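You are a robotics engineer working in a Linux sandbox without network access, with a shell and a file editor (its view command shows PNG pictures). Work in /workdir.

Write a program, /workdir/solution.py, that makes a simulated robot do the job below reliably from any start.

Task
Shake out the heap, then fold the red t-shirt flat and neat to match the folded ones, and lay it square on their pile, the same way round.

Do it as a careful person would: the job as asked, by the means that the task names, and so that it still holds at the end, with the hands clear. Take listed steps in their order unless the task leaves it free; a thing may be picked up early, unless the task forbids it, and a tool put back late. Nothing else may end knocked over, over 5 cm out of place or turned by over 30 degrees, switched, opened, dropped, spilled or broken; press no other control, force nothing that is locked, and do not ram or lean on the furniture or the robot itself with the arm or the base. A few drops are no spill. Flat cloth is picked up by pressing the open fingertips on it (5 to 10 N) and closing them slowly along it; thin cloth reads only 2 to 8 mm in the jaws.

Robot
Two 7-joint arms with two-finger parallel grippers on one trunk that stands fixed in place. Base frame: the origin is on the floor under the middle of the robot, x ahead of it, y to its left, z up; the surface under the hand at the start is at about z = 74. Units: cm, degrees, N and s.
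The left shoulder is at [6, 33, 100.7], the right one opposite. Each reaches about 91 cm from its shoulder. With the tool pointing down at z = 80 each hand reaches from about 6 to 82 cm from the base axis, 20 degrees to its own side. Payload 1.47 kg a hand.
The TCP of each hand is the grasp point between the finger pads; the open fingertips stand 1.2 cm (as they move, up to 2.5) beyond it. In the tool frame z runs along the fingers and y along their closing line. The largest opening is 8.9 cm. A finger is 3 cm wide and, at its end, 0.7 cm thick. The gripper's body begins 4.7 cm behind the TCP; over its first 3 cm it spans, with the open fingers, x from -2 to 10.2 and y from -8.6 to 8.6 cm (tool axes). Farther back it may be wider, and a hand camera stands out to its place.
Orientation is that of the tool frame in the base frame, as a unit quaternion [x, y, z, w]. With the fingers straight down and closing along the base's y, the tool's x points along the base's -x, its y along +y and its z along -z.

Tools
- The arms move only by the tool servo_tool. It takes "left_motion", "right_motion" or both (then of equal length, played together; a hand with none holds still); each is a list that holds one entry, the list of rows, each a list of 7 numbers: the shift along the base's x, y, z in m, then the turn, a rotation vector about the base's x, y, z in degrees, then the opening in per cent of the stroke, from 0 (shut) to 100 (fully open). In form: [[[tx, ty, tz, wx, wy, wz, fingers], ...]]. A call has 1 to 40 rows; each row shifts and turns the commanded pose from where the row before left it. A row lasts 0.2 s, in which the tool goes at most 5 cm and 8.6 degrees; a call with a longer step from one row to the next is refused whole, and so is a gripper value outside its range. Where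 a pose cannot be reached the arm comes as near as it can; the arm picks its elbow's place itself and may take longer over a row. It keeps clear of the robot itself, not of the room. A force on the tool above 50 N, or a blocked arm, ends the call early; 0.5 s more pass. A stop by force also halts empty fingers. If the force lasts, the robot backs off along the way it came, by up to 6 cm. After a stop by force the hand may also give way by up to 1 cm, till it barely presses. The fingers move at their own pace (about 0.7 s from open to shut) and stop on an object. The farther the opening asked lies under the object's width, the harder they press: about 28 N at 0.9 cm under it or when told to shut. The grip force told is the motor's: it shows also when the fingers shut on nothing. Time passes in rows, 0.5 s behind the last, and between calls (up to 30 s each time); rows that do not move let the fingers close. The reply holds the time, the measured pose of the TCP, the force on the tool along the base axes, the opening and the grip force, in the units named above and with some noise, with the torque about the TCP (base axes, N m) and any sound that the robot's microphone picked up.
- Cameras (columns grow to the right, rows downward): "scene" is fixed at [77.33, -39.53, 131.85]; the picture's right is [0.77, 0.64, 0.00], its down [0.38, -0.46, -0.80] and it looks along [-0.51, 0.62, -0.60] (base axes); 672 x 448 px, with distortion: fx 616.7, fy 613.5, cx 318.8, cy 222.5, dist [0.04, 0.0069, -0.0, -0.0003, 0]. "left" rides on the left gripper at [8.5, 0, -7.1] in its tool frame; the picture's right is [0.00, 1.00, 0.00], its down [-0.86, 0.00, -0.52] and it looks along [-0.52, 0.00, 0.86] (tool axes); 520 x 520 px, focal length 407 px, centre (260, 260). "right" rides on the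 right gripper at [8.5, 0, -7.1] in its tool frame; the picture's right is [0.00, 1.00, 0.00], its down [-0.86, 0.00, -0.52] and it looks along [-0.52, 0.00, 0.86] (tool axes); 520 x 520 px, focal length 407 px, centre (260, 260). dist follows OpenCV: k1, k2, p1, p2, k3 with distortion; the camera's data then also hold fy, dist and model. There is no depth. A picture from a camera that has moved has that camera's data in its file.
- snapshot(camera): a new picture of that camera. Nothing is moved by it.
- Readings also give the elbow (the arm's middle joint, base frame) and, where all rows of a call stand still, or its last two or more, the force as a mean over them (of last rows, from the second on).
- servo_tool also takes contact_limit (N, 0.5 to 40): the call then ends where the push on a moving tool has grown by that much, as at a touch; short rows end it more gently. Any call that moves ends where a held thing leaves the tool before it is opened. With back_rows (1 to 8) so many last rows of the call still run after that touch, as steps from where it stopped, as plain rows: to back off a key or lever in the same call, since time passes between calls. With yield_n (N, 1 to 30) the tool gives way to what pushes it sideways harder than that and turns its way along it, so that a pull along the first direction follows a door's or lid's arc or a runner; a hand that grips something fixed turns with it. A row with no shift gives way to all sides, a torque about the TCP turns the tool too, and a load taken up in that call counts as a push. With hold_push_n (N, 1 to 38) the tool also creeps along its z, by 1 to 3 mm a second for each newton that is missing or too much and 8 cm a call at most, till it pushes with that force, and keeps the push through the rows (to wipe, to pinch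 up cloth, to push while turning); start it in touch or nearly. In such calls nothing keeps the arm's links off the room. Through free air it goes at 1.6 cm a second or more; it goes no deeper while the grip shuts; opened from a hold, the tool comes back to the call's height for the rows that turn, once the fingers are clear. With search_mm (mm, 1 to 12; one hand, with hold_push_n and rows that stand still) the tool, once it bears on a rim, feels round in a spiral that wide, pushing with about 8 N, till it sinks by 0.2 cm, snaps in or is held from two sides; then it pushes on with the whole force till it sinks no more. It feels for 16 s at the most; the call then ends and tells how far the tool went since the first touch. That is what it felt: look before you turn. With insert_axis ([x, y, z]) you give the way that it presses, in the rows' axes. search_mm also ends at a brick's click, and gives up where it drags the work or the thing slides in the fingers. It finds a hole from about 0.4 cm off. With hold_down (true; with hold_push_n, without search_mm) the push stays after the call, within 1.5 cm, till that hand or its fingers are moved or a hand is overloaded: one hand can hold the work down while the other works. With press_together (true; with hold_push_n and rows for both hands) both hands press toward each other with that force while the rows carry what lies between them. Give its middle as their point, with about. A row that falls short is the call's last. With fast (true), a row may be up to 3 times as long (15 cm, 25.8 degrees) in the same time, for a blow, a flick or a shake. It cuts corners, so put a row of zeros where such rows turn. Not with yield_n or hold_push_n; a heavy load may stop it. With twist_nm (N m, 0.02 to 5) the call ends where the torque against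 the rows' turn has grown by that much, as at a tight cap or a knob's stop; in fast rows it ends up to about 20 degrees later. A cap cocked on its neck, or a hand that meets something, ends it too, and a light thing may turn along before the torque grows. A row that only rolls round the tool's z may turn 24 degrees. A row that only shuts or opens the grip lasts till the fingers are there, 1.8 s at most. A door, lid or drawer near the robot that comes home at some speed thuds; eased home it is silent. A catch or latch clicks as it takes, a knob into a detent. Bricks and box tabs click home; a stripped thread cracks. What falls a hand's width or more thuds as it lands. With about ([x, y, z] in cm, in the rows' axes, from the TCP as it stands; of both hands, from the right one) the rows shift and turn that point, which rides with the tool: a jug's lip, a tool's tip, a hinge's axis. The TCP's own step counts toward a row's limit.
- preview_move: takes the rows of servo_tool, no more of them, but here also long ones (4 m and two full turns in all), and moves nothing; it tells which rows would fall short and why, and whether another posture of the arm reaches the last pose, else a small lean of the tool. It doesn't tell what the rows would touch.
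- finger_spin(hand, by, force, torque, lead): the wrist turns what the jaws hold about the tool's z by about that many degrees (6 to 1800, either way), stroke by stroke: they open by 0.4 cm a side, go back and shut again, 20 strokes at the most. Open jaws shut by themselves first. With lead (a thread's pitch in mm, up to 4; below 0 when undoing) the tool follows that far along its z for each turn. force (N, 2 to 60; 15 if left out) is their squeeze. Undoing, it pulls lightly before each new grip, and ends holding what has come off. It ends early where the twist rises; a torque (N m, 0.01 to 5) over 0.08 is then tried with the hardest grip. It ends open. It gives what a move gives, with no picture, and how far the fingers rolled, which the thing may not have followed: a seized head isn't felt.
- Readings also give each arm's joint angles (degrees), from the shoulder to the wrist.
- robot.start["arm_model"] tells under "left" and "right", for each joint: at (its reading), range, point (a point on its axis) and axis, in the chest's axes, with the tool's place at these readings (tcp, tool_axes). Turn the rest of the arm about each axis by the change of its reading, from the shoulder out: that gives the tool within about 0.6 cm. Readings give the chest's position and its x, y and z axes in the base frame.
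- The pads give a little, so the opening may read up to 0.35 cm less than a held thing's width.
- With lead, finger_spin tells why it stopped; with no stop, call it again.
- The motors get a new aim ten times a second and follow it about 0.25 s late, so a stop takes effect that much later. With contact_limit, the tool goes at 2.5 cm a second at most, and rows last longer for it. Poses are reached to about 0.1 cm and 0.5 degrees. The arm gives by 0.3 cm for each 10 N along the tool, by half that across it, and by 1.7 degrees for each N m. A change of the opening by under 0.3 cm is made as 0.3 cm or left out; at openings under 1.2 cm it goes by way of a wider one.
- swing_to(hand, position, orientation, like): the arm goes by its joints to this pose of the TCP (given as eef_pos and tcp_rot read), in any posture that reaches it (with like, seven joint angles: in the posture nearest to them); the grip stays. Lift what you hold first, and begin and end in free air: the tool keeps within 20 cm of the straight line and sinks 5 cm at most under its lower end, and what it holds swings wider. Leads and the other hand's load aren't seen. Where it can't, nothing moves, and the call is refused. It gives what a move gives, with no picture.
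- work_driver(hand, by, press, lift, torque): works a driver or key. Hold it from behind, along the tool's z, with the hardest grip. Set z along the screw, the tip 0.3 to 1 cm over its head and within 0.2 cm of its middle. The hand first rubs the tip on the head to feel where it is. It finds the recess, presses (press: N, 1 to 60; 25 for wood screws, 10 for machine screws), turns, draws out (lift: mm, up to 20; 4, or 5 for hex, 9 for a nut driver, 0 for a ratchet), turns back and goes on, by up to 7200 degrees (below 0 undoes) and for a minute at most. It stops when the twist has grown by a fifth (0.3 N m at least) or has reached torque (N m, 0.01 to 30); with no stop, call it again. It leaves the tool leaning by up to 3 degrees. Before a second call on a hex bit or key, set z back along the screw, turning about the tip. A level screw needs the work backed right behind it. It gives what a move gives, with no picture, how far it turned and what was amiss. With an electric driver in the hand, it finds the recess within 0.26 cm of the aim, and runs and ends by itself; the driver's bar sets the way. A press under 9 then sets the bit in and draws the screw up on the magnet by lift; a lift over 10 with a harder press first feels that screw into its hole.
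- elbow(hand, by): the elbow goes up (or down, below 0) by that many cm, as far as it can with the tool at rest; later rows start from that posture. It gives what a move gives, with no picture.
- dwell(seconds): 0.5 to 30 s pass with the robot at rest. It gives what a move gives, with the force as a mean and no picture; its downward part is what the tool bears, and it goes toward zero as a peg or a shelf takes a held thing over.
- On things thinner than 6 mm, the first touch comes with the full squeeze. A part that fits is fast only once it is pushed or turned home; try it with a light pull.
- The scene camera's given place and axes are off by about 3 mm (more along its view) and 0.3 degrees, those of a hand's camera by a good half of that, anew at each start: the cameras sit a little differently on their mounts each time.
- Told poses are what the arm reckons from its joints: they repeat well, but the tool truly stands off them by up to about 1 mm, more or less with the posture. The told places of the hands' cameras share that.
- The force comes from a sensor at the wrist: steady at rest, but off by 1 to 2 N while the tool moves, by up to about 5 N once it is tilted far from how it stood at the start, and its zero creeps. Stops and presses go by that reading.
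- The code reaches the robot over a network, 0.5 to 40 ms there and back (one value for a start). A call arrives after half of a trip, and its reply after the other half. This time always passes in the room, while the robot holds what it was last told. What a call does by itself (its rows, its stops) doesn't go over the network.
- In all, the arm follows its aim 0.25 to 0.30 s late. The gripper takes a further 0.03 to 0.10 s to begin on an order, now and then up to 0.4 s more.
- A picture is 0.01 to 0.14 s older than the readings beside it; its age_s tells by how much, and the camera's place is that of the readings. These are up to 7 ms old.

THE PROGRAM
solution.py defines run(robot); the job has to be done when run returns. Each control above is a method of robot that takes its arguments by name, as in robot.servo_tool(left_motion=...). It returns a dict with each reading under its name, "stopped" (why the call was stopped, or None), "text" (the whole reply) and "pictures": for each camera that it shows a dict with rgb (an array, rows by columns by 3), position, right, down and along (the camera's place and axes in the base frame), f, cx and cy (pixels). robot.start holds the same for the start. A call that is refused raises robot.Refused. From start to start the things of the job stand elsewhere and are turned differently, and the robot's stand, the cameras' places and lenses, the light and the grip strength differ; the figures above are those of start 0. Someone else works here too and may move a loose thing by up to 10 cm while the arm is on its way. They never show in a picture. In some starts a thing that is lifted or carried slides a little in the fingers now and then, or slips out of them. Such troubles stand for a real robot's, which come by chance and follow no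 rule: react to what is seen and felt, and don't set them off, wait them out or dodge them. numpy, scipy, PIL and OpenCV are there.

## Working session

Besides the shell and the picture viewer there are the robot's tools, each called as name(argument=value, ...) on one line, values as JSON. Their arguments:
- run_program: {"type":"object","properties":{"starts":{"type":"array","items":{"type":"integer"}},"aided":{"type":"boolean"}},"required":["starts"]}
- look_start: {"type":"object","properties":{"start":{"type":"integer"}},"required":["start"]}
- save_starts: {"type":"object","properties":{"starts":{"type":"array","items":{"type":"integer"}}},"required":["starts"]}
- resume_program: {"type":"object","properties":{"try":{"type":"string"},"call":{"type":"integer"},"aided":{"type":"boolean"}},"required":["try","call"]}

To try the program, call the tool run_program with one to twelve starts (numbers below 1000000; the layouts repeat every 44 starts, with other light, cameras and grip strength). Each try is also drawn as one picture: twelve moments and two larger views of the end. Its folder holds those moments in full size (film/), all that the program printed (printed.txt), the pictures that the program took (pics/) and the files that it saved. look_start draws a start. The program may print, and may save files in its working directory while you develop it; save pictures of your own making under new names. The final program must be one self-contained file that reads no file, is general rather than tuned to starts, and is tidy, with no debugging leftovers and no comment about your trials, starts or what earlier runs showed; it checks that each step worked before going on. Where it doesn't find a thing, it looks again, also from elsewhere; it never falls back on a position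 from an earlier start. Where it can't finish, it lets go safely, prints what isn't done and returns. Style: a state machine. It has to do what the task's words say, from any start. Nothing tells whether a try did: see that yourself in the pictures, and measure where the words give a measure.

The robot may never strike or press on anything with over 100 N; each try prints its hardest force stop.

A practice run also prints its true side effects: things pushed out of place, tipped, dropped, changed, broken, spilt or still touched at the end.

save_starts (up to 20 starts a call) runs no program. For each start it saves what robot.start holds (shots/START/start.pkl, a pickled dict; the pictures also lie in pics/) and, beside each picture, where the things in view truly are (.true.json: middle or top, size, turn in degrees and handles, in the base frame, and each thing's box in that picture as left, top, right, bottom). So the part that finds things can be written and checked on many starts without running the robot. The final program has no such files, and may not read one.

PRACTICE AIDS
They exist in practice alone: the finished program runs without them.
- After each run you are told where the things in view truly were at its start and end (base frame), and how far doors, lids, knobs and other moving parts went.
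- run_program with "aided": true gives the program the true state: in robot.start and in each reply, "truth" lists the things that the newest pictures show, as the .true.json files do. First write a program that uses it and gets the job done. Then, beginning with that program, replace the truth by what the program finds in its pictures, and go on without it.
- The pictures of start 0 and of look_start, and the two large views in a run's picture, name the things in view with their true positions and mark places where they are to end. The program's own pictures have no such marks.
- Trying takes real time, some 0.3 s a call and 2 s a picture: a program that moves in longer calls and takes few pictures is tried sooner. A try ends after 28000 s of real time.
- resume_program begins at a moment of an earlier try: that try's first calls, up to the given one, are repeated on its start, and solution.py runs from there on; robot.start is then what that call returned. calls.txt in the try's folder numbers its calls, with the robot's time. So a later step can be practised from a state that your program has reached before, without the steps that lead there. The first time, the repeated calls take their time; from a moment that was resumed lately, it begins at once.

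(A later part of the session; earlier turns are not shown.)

View /workdir/tmp/m.png

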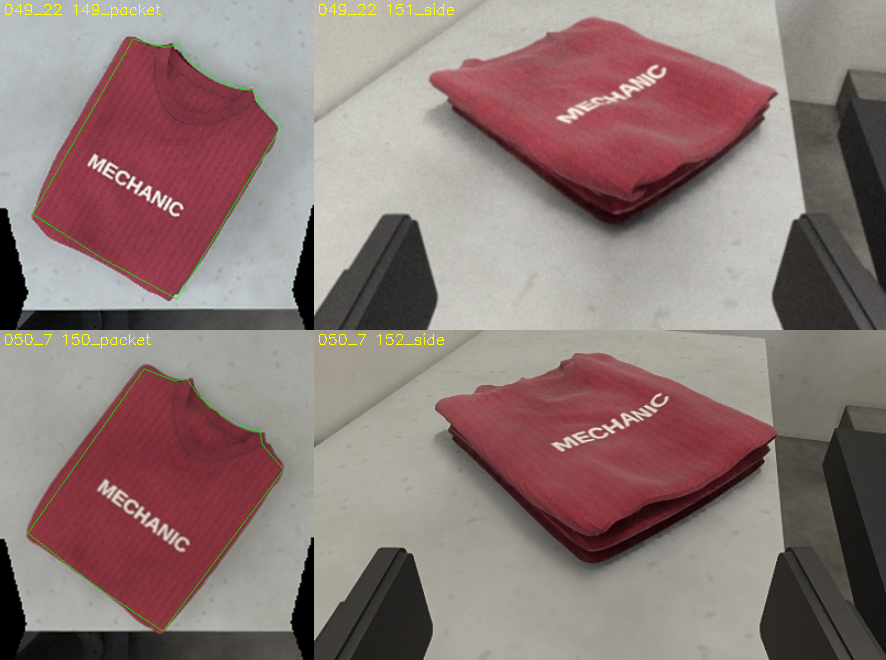

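```bash
cd /workdir && wc -l src/*.py && cat src/job.py
```

```text
   88 src/base.py
   88 src/dev.py
   77 src/e2.py
  718 src/job.py
   32 src/kin.py
  377 src/lib.py
    3 src/main.py
 1383 total


class View:
    """What the hand cameras show of the shirt."""

    def __init__(self, pictures, table, pile, z=TABLE_Z + 0.4):
        self.colour, seen = plan_view(pictures, z)
        self.known = seen & table.region(8)
        if pile:
            self.known &= ~polygon_mask(pile.world(FOLDED.corners), 3.0)
        parts = red_blobs(self.colour, self.known, 60)
        if not parts:
            raise Setback('the shirt is not in view')
        self.mask = parts[0]
        self.points = cell_points(self.mask)
        self.rim = rim(self.mask, self.known)
        self.lettering = cell_points(~grown(~self.mask, 1.0) & (redness(self.colour) < 0.2))

    def tip(self, score, inset=2.5):
        """A place to pinch just inside the end of the cloth that scores highest, and the way that end points."""
        end = self.points[np.argmax(score)]
        way = unit(end - self.points[np.linalg.norm(self.points - end, axis=1) < 8].mean(0))
        return end - inset * way, way

    def lane(self, point, way):
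        """How far the cloth reaches behind and ahead of a point along a line through it."""
        offsets = self.points - point
        along = offsets[np.abs(offsets @ perp(way)) < 0.5] @ way
        return (along.min(), along.max()) if len(along) else (0.0, 0.0)

    def collar_near(self, frame):
        """The frame near the given one that fits the collar and shoulders, if most of their outline shows."""
        for _ in range(2):
            frame = SHIRT.refine(frame, *self.rim, shoulder_line(frame.local(self.rim[0])))
        share = np.mean(SHIRT.misses(frame, *self.rim)[shoulder_line(SHIRT.points)] < 1.5)
        print('collar', frame.origin, round(frame.angle), 'share', round(share, 2), 'print', len(self.lettering) / 16)
        return frame if share > 0.7 else None

    def open_shoulders(self):
        """The shirt's frame, wherever it lies, if its collar and shoulders lie open."""
        frame, score = SHIRT.fit(self.mask, self.known)
        print('fit', frame.origin, round(frame.angle), round(score))
        return self.collar_near(frame) if score > 108 else None

    def ink(self, frame):
        """The light points where the print of a shirt in that frame belongs."""
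        local = frame.local(self.lettering)
        return self.lettering[(np.abs(local[:, 0] + PRINT_DEPTH) < 6) & (np.abs(local[:, 1]) < 13)]

    def shows_back(self, frame):
        return len(self.ink(frame)) * CELL ** 2 < 3

    def chest(self, frame):
        """The shirt's frame as its print gives it, if all of the print shows."""
        ink = self.ink(frame)
        if len(ink) * CELL ** 2 < 12:
            return None
        middle = ink.mean(0)
        line = np.linalg.svd(ink - middle, full_matrices=False)[2][0]
        line = line * np.sign(line @ perp(frame.up))
        low, high = np.percentile((ink - middle) @ line, (1, 99))
        angle = heading(-perp(line)) - PRINT_SLANT
        return Frame(middle + (low + high) / 2 * line + PRINT_DEPTH * direction(angle), angle) if high - low > 14.5 else None

    def shoulder_spots(self, frame):
        """For each hand where to pinch the shoulder on its side."""
        spots = {}
        for side in SIDES:
            is_farther = SIGN[side] * frame.angle < -25
            spot = frame.world(((-7.3, 19.5) if is_farther else (-6.5, 17.0)) * vec(1, SIGN[side]))
            spots[side] = spot + min(self.lane(spot, frame.up)[1] - 1.2, 0) * frame.up
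        return spots

    def waist(self, collar, slack):
        """The frame of the line to fold along, if the shirt lies face up, straight and at its full width down to there."""
        chest = self.chest(collar)
        if not chest:
            return None
        levels = np.arange(-32.0, -46, -1)
        sides = np.array([self.lane(chest.world((u, 0)), perp(chest.up)) for u in levels])
        slants = np.degrees(np.polyfit(levels, sides, 1)[0])
        frame = Frame(chest.world((WAIST, 0)), chest.angle + 0.3 + 0.6 * slants.mean())
        errors = (frame.angle / 4.5, (slants.mean() + 2) / 6, (slants[1] - slants[0]) / 7,
                  (np.median(sides[:, 1] - sides[:, 0]) - 46.5) / 3.5, np.linalg.norm(collar.origin - chest.origin) / 3.2)
        say('S', chest.origin, 'print', round(chest.angle, 1), 'slants', slants, 'errors', vec(*errors))
        return frame if np.abs(errors).max() < slack else None

    def halved_shirt(self, slack):
        """The shirt's frame, square to its fold, if it lies folded in half straight and to the right length."""
        near = self.points[self.points[:, 0] < self.points[:, 0].min() + 8]
        guess = Frame((near[:, 0].min() + FOLD_LENGTH, (near[:, 1].min() + near[:, 1].max()) / 2), 0)
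        collar = self.collar_near(guess)
        chest = collar and self.chest(collar)
        if not chest:
            return None
        axis = Frame(collar.origin, (collar.angle + chest.angle) / 2)
        lengths = [-self.lane(axis.world((0, v)), axis.up)[0] for v in (-14, 14)]
        skew = np.degrees(np.arctan2(lengths[1] - lengths[0], 28))
        frame = Frame(axis.origin, axis.angle + skew)
        low, high = self.lane(frame.world((4 - FOLD_LENGTH, 0)), perp(frame.up))
        errors = (skew / 4.5, (np.mean(lengths) - FOLD_LENGTH) / 1.8, (low + BODY_HALF) / 3.5, (high - BODY_HALF) / 3.5)
        say('H', frame.origin, round(frame.angle), 'skew', round(skew, 1), 'length', round(np.mean(lengths), 1), 'sides', vec(low, high))
        return frame if np.abs(errors).max() < slack else None

    def is_stacked(self, pile):
        """Whether nothing stands out over the pile's edges and the print lies square on its middle line."""
        over = np.sum(self.mask & ~polygon_mask(pile.world(FOLDED.corners), 2.7)) * CELL ** 2
        top = Frame(pile.world((FOLD_LENGTH / 2, 0)), pile.angle)
        chest = self.chest(top)
        say('over', over, 'chest', chest and top.local(chest.origin), chest and round(chest.angle - pile.angle, 1))
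        return over < 2 and bool(chest) and np.abs(top.local(chest.origin)).max() < 3.5 and abs(wrap(chest.angle - pile.angle)) < 9


# ---------------------------------------------------------------- how the hands stand

NEAREST, REACH = 19.0, 60.5
HAND_HULL = np.array([(x, y * sign, z) for sign in (1, -1) for x, y, z in
                      ((10.5, 5, -4.7), (10.5, 5, -11), (2.5, 8.7, -5), (-2.5, 8.7, -5), (-6, 5, -16), (0, 3, 2.5))])


def strain(side, p, rot, wall):
    """By how many cm a pose is out of the arm's easy reach or too near the wall."""
    span = stretch(side, p, rot)
    return max(span - REACH, NEAREST - span, 0) + 2 * max(p[0] + rot.apply(HAND_HULL)[:, 0].max() + 2.5 - wall, 0)


def leaning(side, p, yaw, wall, lean=(0.0, 0.0)):
    """The tool turned to yaw with its fingers leaning by lean (degrees toward x and y), and further as reach and the wall need."""
    outward = unit(p[:2] - shoulder(side)[:2])
    best = (np.inf, None)
    for extra in sorted(range(-45, 110, 3), key=abs):
        v = lean + extra * outward
        rot = aim(heading(v), np.linalg.norm(v), yaw - heading(v))
        best = min(best, (strain(side, p, rot, wall), rot), key=lambda item: item[0])
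        if best[0] == 0:
            break
    return best[1]


def arm_line(side, p, rot):
    """Points along the hand, its camera and the forearm."""
    hand = p + rot.apply([(0, 0, -5), (8.5, 0, -7), (0, 0, -15), (0, 0, -24.7)])
    back = unit(shoulder(side) + vec(0, 0, 22) - hand[-1])
    return np.vstack([hand, hand[-1] + np.outer((8, 16, 24), back)])


def pinch_stances(spots, wall, later_turn):
    """For each hand the yaw and lean that put both fingertips down at its spot, closing as nearly as may be as asked."""
    options = {}
    for side, (xy, closing) in spots.items():
        outward, p = heading(xy - shoulder(side)[:2]), at(xy, 78)
        options[side] = []
        for flip, twist, tilt in product((90, -90), range(-90, 91, 10), range(0, 61, 10)):
            spin = wrap(heading(closing) + flip + twist - outward)
            wind, rot = max(abs(spin), abs(spin + later_turn)), aim(outward + spin, tilt)
            if wind < 150 and strain(side, p, rot, wall) < 1:
                options[side].append((abs(twist) + 0.6 * tilt + 0.05 * wind, outward + spin, tilt, arm_line(side, p, rot)))
        if not options[side]:
            raise Setback('the cloth is out of reach')
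        options[side] = sorted(options[side], key=lambda option: option[0])[:40]

    def cost(choice):
        gap = cdist(choice[0][3], choice[1][3]).min() if len(choice) == 2 else np.inf
        return sum(option[0] for option in choice) + 10 * max(19.5 - gap, 0)

    return {side: option[1:3] for side, option in zip(options, min(product(*options.values()), key=cost))}


class Pushes:
    """Pushes with two upright fingertips on the pile's sides and near end. Places in the plane are complex numbers here."""

    GYRATION = 14.0

    def __init__(self):
        edges = ((90, 14.2, range(-8, 11, 2)), (-90, 14.2, range(-10, 9, 2)), (0, 18.0, range(-6, 7, 2)))
        rows = [(inward, depth, offset, travel) for inward, depth, offsets in edges for offset in offsets
                for travel in (*np.arange(1.0, 8), *np.arange(8.0, 29, 2)) if abs(offset) * travel < self.GYRATION ** 2]
        self.inward, depth, self.offset, self.travel = np.array(rows).T
        self.way = np.exp(1j * np.radians(self.inward))
        self.place = (1j * self.offset - depth - 1.4) * self.way

    def after(self, origin, angle, part=1.0):
        turn = -part * self.travel * self.offset / self.GYRATION ** 2
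        return origin + part * self.travel * np.sinc(turn / (2 * np.pi)) * self.way * np.exp(1j * (angle + turn / 2)), angle + turn

    def reached(self, side, origin, angle):
        """Which pushes an arm reaches from beginning to end with its camera turned away from the pile."""
        fine, spins = True, []
        for (o, a), gap in (((origin, angle), 3.0), (self.after(origin, angle), 0.0)):
            arm = o + np.exp(1j * a) * (self.place - gap * self.way) - complex(*shoulder(side)[:2])
            spins.append(np.angle(-self.way * np.exp(1j * a) / arm, deg=True))
            fine = fine & (np.abs(arm) > 26) & (np.abs(arm) < 69) & (np.abs(spins[-1]) < 158)
        return fine & (np.abs(spins[1] - spins[0]) < 180)

    def best(self, pile, goal, place_weight, table, left_limit):
        """The first of the one or two pushes that take the pile nearest to the goal: its hand, place and the frames on the way."""
        start = complex(*pile.origin), np.radians(pile.angle)

        def effort(origin, angle):
            allowed = self.reached('left', origin, angle) | self.reached('right', origin, angle)
            end, turn = self.after(origin, angle)
            far_corner = end.real + 17 * np.abs(np.cos(turn)) + 14 * np.abs(np.sin(turn))
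            allowed = allowed & (end.imag < left_limit) & (end.real > table.near + 13) & (far_corner < table.far - 3)
            return np.where(allowed, 0.5 + 0.02 * self.travel, np.inf)

        def miss(origin, angle):
            return np.hypot(place_weight * np.abs(origin - complex(*goal.origin)), 12 * (angle - np.radians(goal.angle)))

        first = self.after(*start)
        column = first[0][:, None], first[1][:, None]
        total = effort(*start) + np.minimum(miss(*first), (effort(*column) + miss(*self.after(*column))).min(1))
        k = int(np.argmin(total))
        if total[k] >= miss(*start):
            return None
        poses = (self.after(*start, part) for part in np.linspace(0, 1, 2 + int(self.travel[k] / 3)))
        frames = [Frame((o[k].real, o[k].imag), np.degrees(a[k])) for o, a in poses]
        side = 'right' if self.reached('right', *start)[k] else 'left'
        return side, vec(self.place[k].real, self.place[k].imag), self.inward[k], frames


# ---------------------------------------------------------------- looking and handling

class Worker:
    """What the robot can do at the table."""

    def __init__(self, robot):
        self.hands = Hands(robot)
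        self.pushes = Pushes()
        self.table = self.pile = None
        self.yaw = {s: 0.0 for s in SIDES}

    def lookout(self, side):
        near, left = (self.table.near, self.table.left) if self.table else (27.0, 52.0)
        return vec(near + 17, left - (22 if side == 'left' else 60), 133), aim(0, 40), STROKE

    def aside(self, side, y):
        """A pose clear of a shirt that hangs at y."""
        return vec(40, y + 50 * SIGN[side], 135), aim(0, 50), STROKE

    def withdraw(self, sides=SIDES):
        hands = self.hands
        hands.follow({s: [self.lookout(s)] for s in sides})
        for side in sides:
            position, rot, _ = self.lookout(side)
            if hands.is_twisted(side) or np.linalg.norm(hands.pos(side) - position) > 2:
                hands.swing(side, position, rot, 0)

    def look(self, z=TABLE_Z + 0.4):
        self.withdraw()
        view = View([self.hands.picture(s) for s in SIDES], self.table, self.pile, z)
        self.view = view  # dev
        return view

    def picture_from_above(self, xy):
        self.hands.follow({'right': [(at(xy - (6, 0), 133), aim(0, 34), STROKE)]})
        return self.hands.picture('right')

    def pile_in(self, picture, z=PILE_Z, angles=range(0, 360, 5)):
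        colour, seen = plan_view([picture], z)
        fits = [FOLDED.fit(m, seen, 0.005, angles) for m in red_blobs(colour, self.table.region(6), 700)]
        frame, score = max(fits, key=lambda item: item[1], default=(None, 0))
        if frame: print('pile', frame.origin, frame.angle, score)
        if frame: note(self, 'pile', polys=[frame.world(FOLDED.corners)], colour=colour)
        return frame if score > 45 else None

    def look_at_pile(self, expected, z=PILE_Z, leeway=40):
        for shift in ((0, 0), (-4, -8), (-4, 10)):
            pile = self.pile_in(self.picture_from_above(expected.origin + shift), z, expected.angle + np.arange(-leeway, leeway, 5))
            if pile:
                return pile
        raise Setback('the pile is not in view')

    def pile_edge(self):
        """How far to the right the table is free."""
        return max(self.pile.world(FOLDED.corners)[:, 1].max(), self.table.left - 80)

    def free_middle(self):
        return (self.table.left + self.pile_edge()) / 2

    # ---- cloth

    def pose(self, side, p, yaw, lean=(0.0, 0.0)):
        return vec(*p), leaning(side, vec(*p), yaw, self.table.far, lean)

    def hover(self, side, p, yaw, lean, opening):
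        """Brings a free hand to a place above p, well off the wall."""
        above = vec(min(p[0], self.table.far - 19), p[1], p[2] + 17)
        self.hands.swing(side, *self.pose(side, above, yaw, lean), yaw)
        self.hands.opening[side] = opening

    def pinch(self, spots, opening=5.0, later_turn=0.0, floor=TABLE_Z):
< truncated lines 301-423 >
...     if sign * (hands.pos(side)[1] - spot[1]) > 21:
                    return spot, way
            hands.follow({other: [self.aside(other, y)]})
            self.carry({side: [(x, y + 20 * sign, height + 37)]})
        raise Setback('no end of the shirt trails on the table')

    # ---- pile

    def push_pile(self, side, place, inward, frames):
        """One push with the open fingertips against the pile's edge."""
        hands = self.hands

        def pose(frame, gap=0.0, lift=0.0):
            tips = at(frame.world(place - gap * direction(inward)), TABLE_Z + 0.7 + lift)
            return tips + vec(0, 0, tip_length(STROKE)), aim(frame.angle + inward + 180), STROKE

        first, last = frames[0], frames[-1]
        self.hover(side, pose(first, 3)[0], first.angle + inward + 180, (0, 0), STROKE)
        if hands.follow({side: [pose(first, 3, 6)]}) and hands.follow({side: [pose(first, 3)]}, contact_limit=8.0):
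            hands.follow({side: [pose(frame) for frame in frames]}, step=1.6)
        back = hands.pos(side) - at(2.5 * direction(last.angle + inward), 0)
        hands.follow({side: [(back, None)]})
        hands.follow({side: [self.pose(side, hands.pos(side) + vec(0, 0, 22), last.angle + inward + 180)]})
        print('push', side, inward, place, '->', last.origin, round(last.angle))
        if side == 'left':
            self.withdraw(['left'])

    def drag_pile(self, goal):
        """Presses the open fingertips on the pile and draws it to the goal."""
        hands, spot = self.hands, self.pile.world((-2, 0))
        yaw = heading(spot - shoulder('right')[:2])
        top = at(spot, PILE_Z + 1.0 + tip_length(STROKE))
        self.hover('right', top, yaw, (0, 0), STROKE)
        hands.move({'right': [(top + vec(0, 0, 2), aim(yaw)), (top, None)]})
        press = dict(hold_push_n=8.0, insert_axis=[0, 0, -1])
        hands.follow({'right': [(None, None)]}, rest=7, **press)
        shift = goal.origin - self.pile.origin
        hands.follow({'right': [(hands.pos('right') + at(shift + 1.2 * unit(shift), 0), None)]}, step=1.2, **press)
        hands.follow({'right': [(hands.pos('right') + vec(0, 0, 14), None)]})
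        print('drag', shift)

    def slide_pile(self, goal, loaded):
        """Pushes the pile, and drags it if nothing lies on it, to the goal; returns how far off it is left."""
        for _ in range(8):
            off, turned = np.linalg.norm(self.pile.origin - goal.origin), abs(wrap(self.pile.angle - goal.angle)) > 7
            if off < 1.8 and not turned:
                break
            if loaded:
                push = self.pushes.best(self.pile, goal, 1.0, self.table, np.inf)
            else:
                push = self.pushes.best(self.pile, goal, 0.15, self.table, max(goal.origin[1], self.pile.origin[1]) + 2) if turned else None
            if push:
                self.push_pile(*push)
            elif loaded or off < 1.8:
                break
            else:
                self.drag_pile(goal)
            self.pile = self.look_at_pile(push[-1][-1] if push else Frame(goal.origin, self.pile.angle), PILE_Z + 1.2 * loaded)
            print('  at', self.pile.origin, round(self.pile.angle), 'goal', goal.origin, round(goal.angle))
        say('slid', _, self.pile.origin - goal.origin, round(self.pile.angle - goal.angle))
        return np.linalg.norm(self.pile.origin - goal.origin)


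# ---------------------------------------------------------------- the job

class Job(Worker):
    """The state machine. Each state looks whether the one before it worked, acts, and names the next."""

    MOST_VISITS = 20

    def __init__(self, robot):
        super().__init__(robot)
        self.visits = Counter()
        self.home = None
        self.spreads = 0
        self.loaded = False
        self.faults = []

    def slack(self):
        """Tolerances widen a little each time the folding has to be begun again."""
        return 1 + 0.15 * self.visits['start_over']

    def survey(self):
        hands = self.hands
        for side in SIDES:
            position, rot, _ = self.lookout(side)
            position[1] = 22 if side == 'left' else -48
            hands.swing(side, position, rot, 0)
        pictures = [hands.picture(s) for s in SIDES]
        self.table = Table(pictures)
        print('table', vars(self.table))
        self.pile = self.pile_in(pictures[1]) or self.look_at_pile(Frame((self.table.near + 28, -45), 0), leeway=180)
        return 'shake_out'

    def shake_out(self):
        """Hangs the shirt from one end, takes the end that hung lowest with the other hand and lays it out between them.

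        Where the sleeves can be told, one is given to the hand from which the shirt comes to lie face up.
        """
        hands, table = self.hands, self.table
        view = self.look()
        frame = view.open_shoulders()
        if frame:
            local, way_up = frame.local(view.points), -1 if view.shows_back(frame) else 1
            first = self.take_end(view, {s: local @ (0.4, way_up * SIGN[s]) for s in SIDES})
        else:
            farness = np.linalg.norm(view.points - view.points.mean(0), axis=1)
            first = self.take_end(view, dict.fromkeys(SIDES, farness if self.visits['shake_out'] % 3 else view.points[:, 0]))
        second = OTHER[first]
        x = float(np.clip(table.near + 22, 44, 50))
        y = self.free_middle() - (12 if first == 'right' else 0)
        self.yaw[first] = -30.0 * SIGN[first]
        hands.follow({second: [self.aside(second, y)]})
        self.carry({first: [at(hands.pos(first), 112), (x, y, 162)]})
        self.shake([first], 3)
        spot, way = self.trail(first, x, y)
        self.pinch({second: (spot, perp(way))})
        self.raise_hands([second], 15)
        self.yaw = {s: 0.0 for s in SIDES}
        y = self.free_middle()
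        self.carry_line([(x + 4, y, 132)], min(np.linalg.norm(hands.pos('left') - hands.pos('right')) + 10, 64))
        span = self.tighten(26) - 3
        say('D span', round(span + 3, 1))
        self.carry_line([(x + 4, y, 132)], span)
        self.shake(SIDES, 2)
        end = max(table.near + 3, 28)
        y = min(y, table.left - 6 - span / 2)
        self.carry_line([(end + 43, y, 120), (end + 6, y, 86), (end, y, 80)], span)
        self.let_go(SIDES)
        self.spreads = 0
        return 'spread'

    def spread(self):
        """Shakes the shirt by its shoulders and draws it up over the table's near edge."""
        table = self.table
        view = self.look()
        frame = view.open_shoulders()
        spots = frame and view.shoulder_spots(frame)
        self.spreads += 1
        note(self, 'diag', **(dict(polys=[frame.world(SHIRT.corners)], spots=spots.values()) if frame else {}))
        if not frame or abs(frame.angle) > 90 or self.spreads > 2 or not table.bears(list(spots.values())).all():
            return 'shake_out'
        edge, y = table.near, self.free_middle()
        self.pinch({s: (spots[s], frame.up) for s in SIDES}, later_turn=-frame.angle)
        self.raise_hands(SIDES, 9)
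        self.swing_line(vec(42, y, 146), np.linalg.norm(self.held_line()) - 2)
        span = self.tighten(9, 2.5) - 1.5
        print('S span', round(span + 1.5, 1))
        self.carry_line([(42, y, 148)], span)
        self.shake(SIDES, 3)
        if VAR['drop'] == 'S' and self.visits['spread'] == 1: self.let_go(['left']); raise Setback('test')  # dev
        start, end = max(edge - 6, 16), min(table.far - 14, 75)
        self.carry_line([(start, y, 140), (start, y, 118), (edge + 22, y, 110), (end - 8, y, 88), (end, y, 78)], span)
        self.let_go(SIDES)
        return 'fold_half'

    def fold_half(self):
        """Lifts the shirt by its sides at the waist, so that the hem falls in behind, and lays it down again."""
        table = self.table
        view = self.look()
        collar = view.open_shoulders()
        if collar and view.shows_back(collar):
            note(self, 'flat')
            return 'shake_out'
        frame = collar and view.waist(collar, 0.9 + 0.1 * self.visits['fold_half'])
        if not frame:
            note(self, 'flat')
            return 'spread'
        middle, up, across = frame.origin, frame.up, perp(frame.up)
        low, high = view.lane(middle, across)
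        spots = {'left': middle + (high - 2.0) * across, 'right': middle + (low + 2.0) * across}
        note(self, 'flat', polys=[frame.world(SHIRT.corners - (WAIST, 0))], spots=spots.values())
        middle, span = (spots['left'] + spots['right']) / 2, high - low - 3.5
        x, y = max(table.near + 3, 28), min(table.left - 26, 23)
        self.pinch({s: (spots[s], up) for s in SIDES}, later_turn=-frame.angle)
        self.carry_line([at(middle + 2 * up, 86), at(middle + 8 * up, 102), at(middle + 10 * up, 116)], span, across)
        self.swing_line(vec(x + 22, y, 126), span)
        span = self.tighten(5, 2.5) - 0.5
        print('H span', round(span, 1))
        self.shake(SIDES, 2, 9.0)
        if VAR['drop'] == 'H' and self.visits['fold_half'] == 1: self.let_go(['left']); raise Setback('test')  # dev
        start = min(x + 46, table.far - 9)
        self.carry_line([(start, y, 115)], span)
        self.carry_line([(start - 4, y, 106), (x + 10, y, 82), (x, y, 77.5)], span, lean={s: vec(25, 0) for s in SIDES})
        self.let_go(SIDES, 3.5)
        return 'draw_pile'

    def draw_pile(self):
        """Slides the pile to where both hands reach over it."""
        view = self.look(TABLE_Z + 0.7)
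        note(self, 'halved')
        if not view.halved_shirt(self.slack()):
            return 'start_over'
        self.pile = self.look_at_pile(self.pile)
        self.home = self.home or self.pile
        for y in range(-33, -46, -1):
            goal = Frame((max(self.table.near + 24, 47), y), -35)
            if not np.any(view.mask & polygon_mask(goal.world(FOLDED.corners), 3.5)):
                break
        if self.slide_pile(goal, loaded=False) > 5:
            raise Setback('the pile is not within reach')
        return 'fold_sides'

    def fold_sides(self):
        """Lifts the shirt by its right fold line and lays it on the pile to and fro, which turns both sides under."""
        if self.loaded:
            return 'check_stack'
        view = self.look(TABLE_Z + 0.7)
        frame = view.halved_shirt(self.slack() + 0.2)
        if not frame:
            return 'start_over'
        pile, up = self.pile, frame.up
        line = frame.world((0, -FOLD_WIDTH / 2))
        low, high = view.lane(line, up)
        ends = {'left': low + VAR['li'], 'right': high - VAR['ri']}
        spots = {s: line + ends[s] * up for s in SIDES}
        middle, span = (spots['left'] + spots['right']) / 2, ends['right'] - ends['left'] + VAR['extra']
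        note(self, 'half', polys=[frame.world(SHIRT.corners)], spots=spots.values())

        def place(inward, height):
            along = (ends['left'] + ends['right'] - low) / 2
            return at(pile.world((along, inward - FOLD_WIDTH / 2)), PILE_Z + 0.2 + height)

        self.pinch({s: (spots[s], perp(up)) for s in SIDES}, 7.0, wrap(pile.angle - frame.angle))
        say('widths', [self.hands.width(s) for s in SIDES])
        lean = {'left': vec(0, -25)}
        self.carry_line([at(middle + 2 * perp(up), 86), at(middle + 8 * perp(up), 104)], span, -up, lean=lean)
        if VAR['high']: self.carry_line([at(middle + 4 * perp(up), 122)], span, -up, lean=lean)  # dev
        self.swing_line(place(0, 55), span, -pile.up, lean)
        self.loaded = True
        there = (1, 52.5), (9, 49), (22, 38.5), (33, 29), (37, 27.5)
        back = (21, 25.5), (13, 18), (5.5, 7.5), (3.1, 4)
        there, back = VAR.get('there', there), VAR.get('back', back)  # dev
        self.carry_line([place(*p) for p in there], span, -pile.up, lean=lean, step=2.0)
        if VAR['drop'] == 'P' and self.visits['fold_sides'] == 1: self.let_go(['left']); raise Setback('test')  # dev
        self.carry_line([place(27, 27.5)], span, -pile.up)
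        if VAR['film']: film(self)  # dev
        if VAR['peek']: return peek(self, place, span, pile)  # dev
        self.carry_line([place(*p) for p in back], span, -pile.up, step=1.6)
        self.let_go(SIDES, 3.5)
        if VAR['pat']: pat(self)  # dev
        return 'check_stack'

    def check_stack(self):
        self.withdraw(['left'])
        view = View([self.picture_from_above(self.pile.origin)], self.table, None, PILE_Z + 2)
        packet_report(self, view)  # dev
        if VAR['drop'] == 'C' and self.visits['check_stack'] == 1: return 'start_over'  # dev
        if view.is_stacked(self.pile):
            return 'return_pile'
        if self.visits['check_stack'] < VAR['checks']:
            return 'start_over'
        self.faults.append('the shirt does not lie neatly on the pile')
        return 'return_pile'

    def start_over(self):
        """Takes the shirt off the pile and slides the pile back, which frees the table again."""
        if self.loaded:
            self.withdraw()
            self.pinch({'right': (self.pile.world((6, 3)), self.pile.up)}, floor=PILE_Z + 3.5)
            self.loaded = False
            self.raise_hands(['right'], 20)
            self.put_down()
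        elif self.home:
            view = self.look()
            if np.any(view.mask & polygon_mask(self.pile.world(FOLDED.corners), 3.6)):
                self.take_end(view, dict.fromkeys(SIDES, -np.abs(np.linalg.norm(view.points - self.pile.origin, axis=1) - 32)))
                self.put_down()
        if self.home:
            self.withdraw()
            self.pile = self.look_at_pile(self.pile)
            self.slide_pile(self.home, loaded=False)
        return 'shake_out'

    def return_pile(self):
        if self.visits['return_pile'] > 1 or not self.loaded:
            self.withdraw()
            self.pile = self.look_at_pile(self.pile, PILE_Z + 1.2 * self.loaded)
        if self.slide_pile(self.home, self.loaded) > 4:
            raise Setback('the pile is not back in its place')
        return 'done'

    def give_up(self, state):
        if state == 'return_pile':
            self.faults.append('the pile is not back in its place')
            return 'done'
        self.faults.append('the shirt is not folded and stacked; stopped at ' + state.replace('_', ' '))
        return 'return_pile' if self.home else 'done'

    def run(self, state='survey'):
        while state != 'done':
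            if self.visits[state] == self.MOST_VISITS:
                state = self.give_up(state)
                continue
            self.visits[state] += 1
            if dev_state(self, state): return
            try:
                state = getattr(self, state)()
            except (Setback, self.hands.robot.Refused) as setback:
                say('SETBACK in', state, setback)
                if self.pile and self.put_down():
                    self.loaded = False
        self.withdraw()
        for fault in self.faults:
            say('Not done:', fault)
```

```bash
cd /workdir && cat src/dev.py src/main.py build.sh tmp/mkmain.py tmp/mkres.py
```

```text
# ---- development only
import time, pickle
np.set_printoptions(precision=1, suppress=True, linewidth=220)
T0 = time.time()
import builtins
def print(*a):
    with open('log.txt', 'a') as f: builtins.print(*a, file=f)
def say(*a):
    print(*a); builtins.print(*a)
_call = Hands.call
_N = [0]
def _logged(self, name, **a):
    t = time.time(); c = self.state['clock']
    r = _call(self, name, **a)
    _N[0] += 1
    s = self.state
    if name == 'snapshot':
        print(f"#{_N[0]} snap {a['camera']}")
        pickle.dump({'pic': r['pictures'][a['camera']], 'truth': r.get('truth'), 'state': {k: v for k, v in s.items() if k not in ('pictures', 'text', 'arm_model')}}, open(f"s{_N[0]:03d}_{a['camera']}.pkl", 'wb'))
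        return r
    n = max([len(v[0]) for k, v in a.items() if k.endswith('_motion')] or [0])
    o = {k: v for k, v in a.items() if not k.endswith('_motion') and name == 'servo_tool'}
    print(f"#{_N[0]} {name[:5]} n={n} {o or ''} t={s['clock']} (+{s['clock']-c:.1f}, wall {time.time()-t:.0f}/{time.time()-T0:.0f})", 'STOP ' + str(r['stopped']) if r.get('stopped') else '')
    for h in SIDES:
        if h + '_motion' in a or a.get('hand') == h:
            print(f"     {h[0]} {self.pos(h)} F{self.force(h)} w{self.width(h)} j{np.round(s[h+'_joint angles']).astype(int)} e{np.round(s[h+'_elbow']).astype(int)}")
    known = ('clock', 'left_', 'right_', 'chest', 'left joints allow', 'right joints allow')
    extra = [l for l in r['text'].split('\n') if not l.startswith(known)]
    if extra: print('     TEXT', ' | '.join(extra)[:400])
    return r
Hands.call = _logged
def truth(h):
    for t in h.state.get('truth') or []:
        if 'work' in t['name']: return t
def tell(h, tag=''):
    t = truth(h)
    print('==', tag, *([] if t is None else ['H', t['own_corners'][:2], 'S', t['own_corners'][2:], 'N', t['neck'], 'open', t['lies_open'], 'top', t['top_z']]))
def save_map(name, colour):
    cv2.imwrite(f'{_N[0]:03d}_{name}.png', colour[::-1, ::-1, ::-1])
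def snap(job, *cams):
    for c in cams: job.hands.picture(c)
    tell(job.hands)
def note(job, name, polys=(), spots=(), colour=None):
    tell(job.hands, name)
    S = 2
    im = cv2.resize(job.view.colour if colour is None else colour, None, fx=S, fy=S, interpolation=cv2.INTER_CUBIC)
    px = lambda P: np.round(((np.atleast_2d(P) - (X0, Y0)) / CELL * S + (S - 1) / 2)[:, ::-1]).astype(int)
    for P in polys: cv2.polylines(im, [px(P)], True, (0, 255, 0), 1)
    for p in spots: cv2.circle(im, tuple(int(v) for v in px(p)[0]), 4, (0, 255, 255), -1)
    t = job.table
    i0, i1 = max(int((t.near - 8 - X0) * 8), 0), int((t.far + 2 - X0) * 8)
    j1 = int((t.left + 6 - Y0) * 8); j0 = max(j1 - (1080 if name.startswith('p') else 760), 0)
    save_map(name, im[i0:i1, j0:j1])
def side_views(job):
    h, pile = job.hands, job.pile
    p = at(pile.origin + (-12, 42), 97)
    h.follow({'left': [(p + vec(0, 0, 20), aim(-50, 60), STROKE), (p, aim(-75, 85), STROKE)]})
    pic = h.picture('left'); cv2.imwrite(f'{_N[0]:03d}_side.png', pic['rgb'][130:430, :, ::-1])
    h.follow({'left': [(p + vec(0, 0, 20), aim(-50, 60), STROKE)]})
    job.withdraw(['left'])
def packet_report(job, view):
    job.view = view; pile = job.pile
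    L = np.array([view.lane(pile.world((0, v)), pile.up) for v in (11, 7, -7, -11)]); W = np.array([view.lane(pile.world((u, 0)), perp(pile.up)) for u in (-15, 0, 12)])
    say('near', L[:, 0], 'far', L[:, 1], 'right', W[:, 0], 'left', W[:, 1], 'top', (truth(job.hands) or {}).get('top_z'))
    note(job, 'packet', polys=[pile.world(FOLDED.corners)])
    if VAR['side']: side_views(job)
def pat(job):
    h, pile = job.hands, job.pile
    job.withdraw(['left']); job.picture_from_above(pile.origin); say('before', truth(h)['top_z'], [c[2] for c in truth(h)['corners']])
    for u, v, yaw in VAR['pat']:
        p = at(pile.world((u, v)), PILE_Z + 1.5)
        h.follow({'right': [(p + vec(0, 0, 9), aim(pile.angle + yaw), 7.0), (p + vec(0, 0, 3), None)]})
        h.follow({'right': [(p, None)]}, contact_limit=12.0, step=1.0)
        h.follow({'right': [(p + vec(0, 0, 10), None)]})
        h.picture('right'); say('after', u, v, truth(h)['top_z'], truth(h)['centre'][2], [c[2] for c in truth(h)['corners']])
def film(job):
    ims = [job.hands.picture(c)['rgb'][..., ::-1] for c in VAR['film']]
    cv2.imwrite(f'{_N[0]:03d}_film.png', np.hstack([cv2.resize(i, (i.shape[1] * 448 // i.shape[0], 448)) for i in ims]))
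def peek(job, place, span, pile):
    for k, p in enumerate(VAR['peek']):
        job.carry_line([place(*q) for q in p], span, -pile.up, step=1.6); film(job)
    job.let_go(SIDES, 3.5)
    return 'check_stack'
VAR = dict(pat=0, li=2.0, ri=6.5, extra=0.3, high=0, peek=0, flip=0, drop=0, film=0, side=1, checks=3, most=99, stop=None)
def dev_state(job, state):
    print('STATE', state)
    return sum(job.visits.values()) > VAR['most'] or state == VAR['stop']

def run(robot):
    Job(robot).run()
#!/bin/bash
cd /workdir; cat src/lib.py src/job.py src/dev.py ${1:-src/main.py} > solution.py; python3 -c "import solution"; date
# mkmain.py "default dict" "{start: dict}"  -> tmp/main_v.py
import sys,pickle
base,per=eval(sys.argv[1]),eval(sys.argv[2])
sig={tuple(pickle.load(open(f'/workdir/shots/{k}/start.pkl','rb'))['left_eef_pos']):v for k,v in per.items()}
open('/workdir/tmp/main_v.py','w').write(f'''
def run(robot):
    VAR.update({base!r})
    for k, v in {sig!r}.items():
        if np.abs(np.array(k) - robot.start['left_eef_pos']).max() < 0.06: VAR.update(v)
    import os; print('VAR', VAR, os.getcwd())
    Job(robot).run()
''')
# mkres.py "base VAR" "[(try, state, nth, VAR), ...]" -> tmp/main_v.py for the next resume calls, in this order; prints the call numbers
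import sys,re,glob
base,items=eval(sys.argv[1]),eval(sys.argv[2])
first=max(int(d.split('/')[-1][:3]) for d in glob.glob('/workdir/runs/*_start*'))+1
plan={}
for k,(name,state,nth,var) in enumerate(items):
    t=open(f'/workdir/runs/{name}/log.txt').read()
    base_call=int((re.search(r'RESUMED (\d+)',t) or [0,0])[1])
    i=[m.start() for m in re.finditer('STATE '+state,t)][nth]
    head=t[:i]; call=int(re.findall(r'^#(\d+)',head,re.M)[-1])
    table=eval(re.search(r'table (\{.*\})',t)[1])
    piles=[tuple(map(float,p)) for p in re.findall(r'^pile \[ *(\S+) +(\S+?) *\] (\S+)',head,re.M)]
    plan[first+k]=(call,table,piles[0],piles[-1],var.pop('state',state),var,len(piles)>1)
    print(first+k,name,call)
open('/workdir/tmp/main_v.py','w').write(f'''
def run(robot):
    import os
    call, table, home, pile, state, var, moved = {plan!r}[int(os.path.basename(os.getcwd())[:3])]
    VAR.update({base!r}); VAR.update(var); _N[0] = call
    job = Job(robot); job.table = Table.__new__(Table); vars(job.table).update(table)
    job.pile = Frame(pile[:2], pile[2]); job.home = Frame(home[:2], home[2]) if moved else None
    job.laid = Frame((min(table['far'] - 14, 77) + 7.3, job.free_middle()), 0)
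    print('RESUMED', call, VAR); print('table', table)
    for p in ([home, pile] if moved else [pile]): print('pile', vec(*p[:2]), p[2])
    job.run(state)
''')
```

```bash
cd /workdir && sed -n 296,428p src/job.py
```

```text
            self.yaw[side], rot = yaw, aim(yaw, tilt)
            low = at(spots[side][0], floor + 0.9 + 1.5 * np.sin(np.radians(tilt))) - tip_length(opening) * rot.apply([0, 0, 1])
            self.hover(side, low + vec(0, 8 * SIGN[side] * crowded, 0), yaw, tilt * direction(yaw), opening)
            paths[side] = [(low + vec(0, 0, height), rot) for height in (6, 3, 1, 0)]
            print('  stance', side, spots[side][0], round(yaw), tilt)
        hands.move(paths)
        rest = {s: hands.force(s)[2] for s in spots}
        press = dict(hold_push_n=7.0, insert_axis=[0, 0, -1])
        for _ in range(4):
            hands.follow({s: [(None, None)] for s in spots}, rest=3, **press)
            if all(hands.force(s)[2] - rest[s] > 4 for s in spots):
                break
        for _ in range(4):
            closing = {s: [(hands.pos(s) + vec(0, 0, 0.04 * k), hands.rot(s), max(hands.width(s) * (1 - k / 5) - 0.5 * (hands.width(s) < 1.5), 0))
                           for k in range(1, 6)] for s in spots}
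            if hands.play(closing, **press):
                break

    def holds(self, side):
        return 0.08 <= self.hands.width(side) < 2.5

    def check_hold(self, sides):
        if not all(self.holds(s) for s in sides):
            raise Setback('a hand is empty')

    def carry(self, paths, lean=None, **options):
        """paths: for each hand the waypoints of its grip; lean: for each hand how its fingers are to lean."""
        lean = lean or {}
        self.hands.move({s: [self.pose(s, p, self.yaw[s], lean.get(s, (0, 0))) for p in points] for s, points in paths.items()}, **options)
        self.check_hold(paths)

    def held_line(self):
        """The way from the right hand's grip to the left one's."""
        return (self.hands.pos('left') - self.hands.pos('right'))[:2]

    def carry_line(self, middles, span, across=vec(0, 1), **options):
        """Carries the held edge, which runs from the right hand along across, through the given places of its middle."""
        self.carry({s: [vec(*m) + at(SIGN[s] * span / 2 * across, 0) for m in middles] for s in SIDES}, **options)

    def swing_line(self, middle, span, across=vec(0, 1), lean=None):
        """Takes the held edge to a new middle and turns it, and the hands with it, till it runs along across."""
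        hands, lean = self.hands, lean or {}
        start, angle = (hands.pos('left') + hands.pos('right')) / 2, heading(self.held_line())
        turn = wrap(heading(across) - angle)
        paths = {s: [] for s in SIDES}
        for t in np.linspace(0, 1, 3 + int(abs(turn) / 15))[1:]:
            for side in SIDES:
                p = start + t * (middle - start) + at(SIGN[side] * span / 2 * direction(angle + t * turn), 0)
                paths[side].append(self.pose(side, p, self.yaw[side] + t * turn, lean.get(side, (0, 0))))
        hands.move(paths)
        for side in SIDES:
            self.yaw[side] += turn
        self.check_hold(SIDES)

    def raise_hands(self, sides, by):
        self.carry({s: [self.hands.pos(s) + vec(0, 0, by)] for s in sides})

    def tighten(self, most, force=3.5):
        """Draws the hands apart till the cloth between them is taut; returns their distance."""
        hands, across = self.hands, at(unit(self.held_line()), 0)
        hands.follow({s: [(hands.pos(s) + SIGN[s] * most / 2 * across, None)] for s in SIDES}, contact_limit=force)
        return float(np.linalg.norm(self.held_line()))

    def shake(self, sides, times, depth=12.0):
        hands = self.hands
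        hands.play({s: [(hands.pos(s) - vec(0, 0, dz), hands.rot(s), 0.0) for dz in (depth, 0) * times + (0,)] for s in sides}, fast=True)
        self.check_hold(sides)

    def let_go(self, sides, opening=4.5):
        hands = self.hands
        hands.follow({s: [(hands.pos(s) + vec(0, 0, 0.05), None, opening)] for s in sides}, rest=1)
        hands.follow({s: [(hands.pos(s) + vec(0, 0, 9) - 3 * hands.rot(s).apply([0, 0, 1]), None)] for s in sides})

    def put_down(self):
        """Lets go of whatever the hands hold; what hangs from them is first taken to the free part of the table. Tells whether it was."""
        hands = self.hands
        holding = [s for s in SIDES if self.holds(s)]
        idle = [s for s in SIDES if s not in holding]
        hanging = any(hands.pos(s)[2] > TABLE_Z + 12 for s in holding)
        if idle:
            self.let_go(idle)
            hands.follow({s: [self.aside(s, 0)] for s in idle})
        if hanging:
            middle = np.mean([hands.pos(s) for s in holding], axis=0)
            y = self.free_middle() + 6
            way = [at(middle, 150), vec(self.table.near + 32, y, 150), vec(self.table.near + 14, y, 84)]
            hands.follow({s: [self.pose(s, p + at(hands.pos(s) - middle, 0), self.yaw[s]) for p in way] for s in holding})
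        if holding:
            self.let_go(holding)
        return hanging

    def take_end(self, view, scores):
        """scores: for each hand a score of each point of the shirt. Pinches the best end in reach; returns the hand that has it."""
        choices = []
        for side, score in scores.items():
            reach = np.linalg.norm(view.points - shoulder(side)[:2], axis=1)
            score = np.where(self.table.bears(view.points) & (reach < 83), score, -np.inf)
            choices.append((score.max() - 0.5 * max(reach[score.argmax()] - 72, 0) - 0.5 * (side == 'left'), side, score))
        if VAR['flip'] and self.visits['shake_out'] == 1: choices = choices[:1]  # dev
        _, side, score = max(choices, key=lambda choice: choice[0])
        spot, way = view.tip(score)
        note(self, 'heap', spots=[spot])
        self.pinch({side: (spot, perp(way))}, 6.0)
        self.raise_hands([side], 14)
        return side

    def trail(self, side, x, y):
        """Draws the hanging shirt to the hand's own side, so that its lowest end trails on the table; returns that end's tip."""
        hands, other, sign = self.hands, OTHER[side], SIGN[side]
        for height in (120, 104, 90):
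            self.carry({side: [(x, y - 3 * sign, height + 37), (x, y + 6 * sign, height + 32), (x, y + 38 * sign, height)]}, step=3.0)
            hands.follow({other: [(vec(x - 6, y - 10 * sign, 122), aim(0, 35))]})
            picture = hands.picture(other)
            with suppress(Setback):
                view = View([picture], self.table, self.pile)
                self.view = view  # dev
                spot, way = view.tip(np.linalg.norm(view.points - hands.pos(side)[:2], axis=1), 2.2)
                note(self, 'tail', spots=[spot])
                if sign * (hands.pos(side)[1] - spot[1]) > 21:
                    return spot, way
            hands.follow({other: [self.aside(other, y)]})
            self.carry({side: [(x, y + 20 * sign, height + 37)]})
        raise Setback('no end of the shirt trails on the table')

    # ---- pile

    def push_pile(self, side, place, inward, frames):
        """One push with the open fingertips against the pile's edge."""
        hands = self.hands

        def pose(frame, gap=0.0, lift=0.0):
            tips = at(frame.world(place - gap * direction(inward)), TABLE_Z + 0.7 + lift)
            return tips + vec(0, 0, tip_length(STROKE)), aim(frame.angle + inward + 180), STROKE
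```

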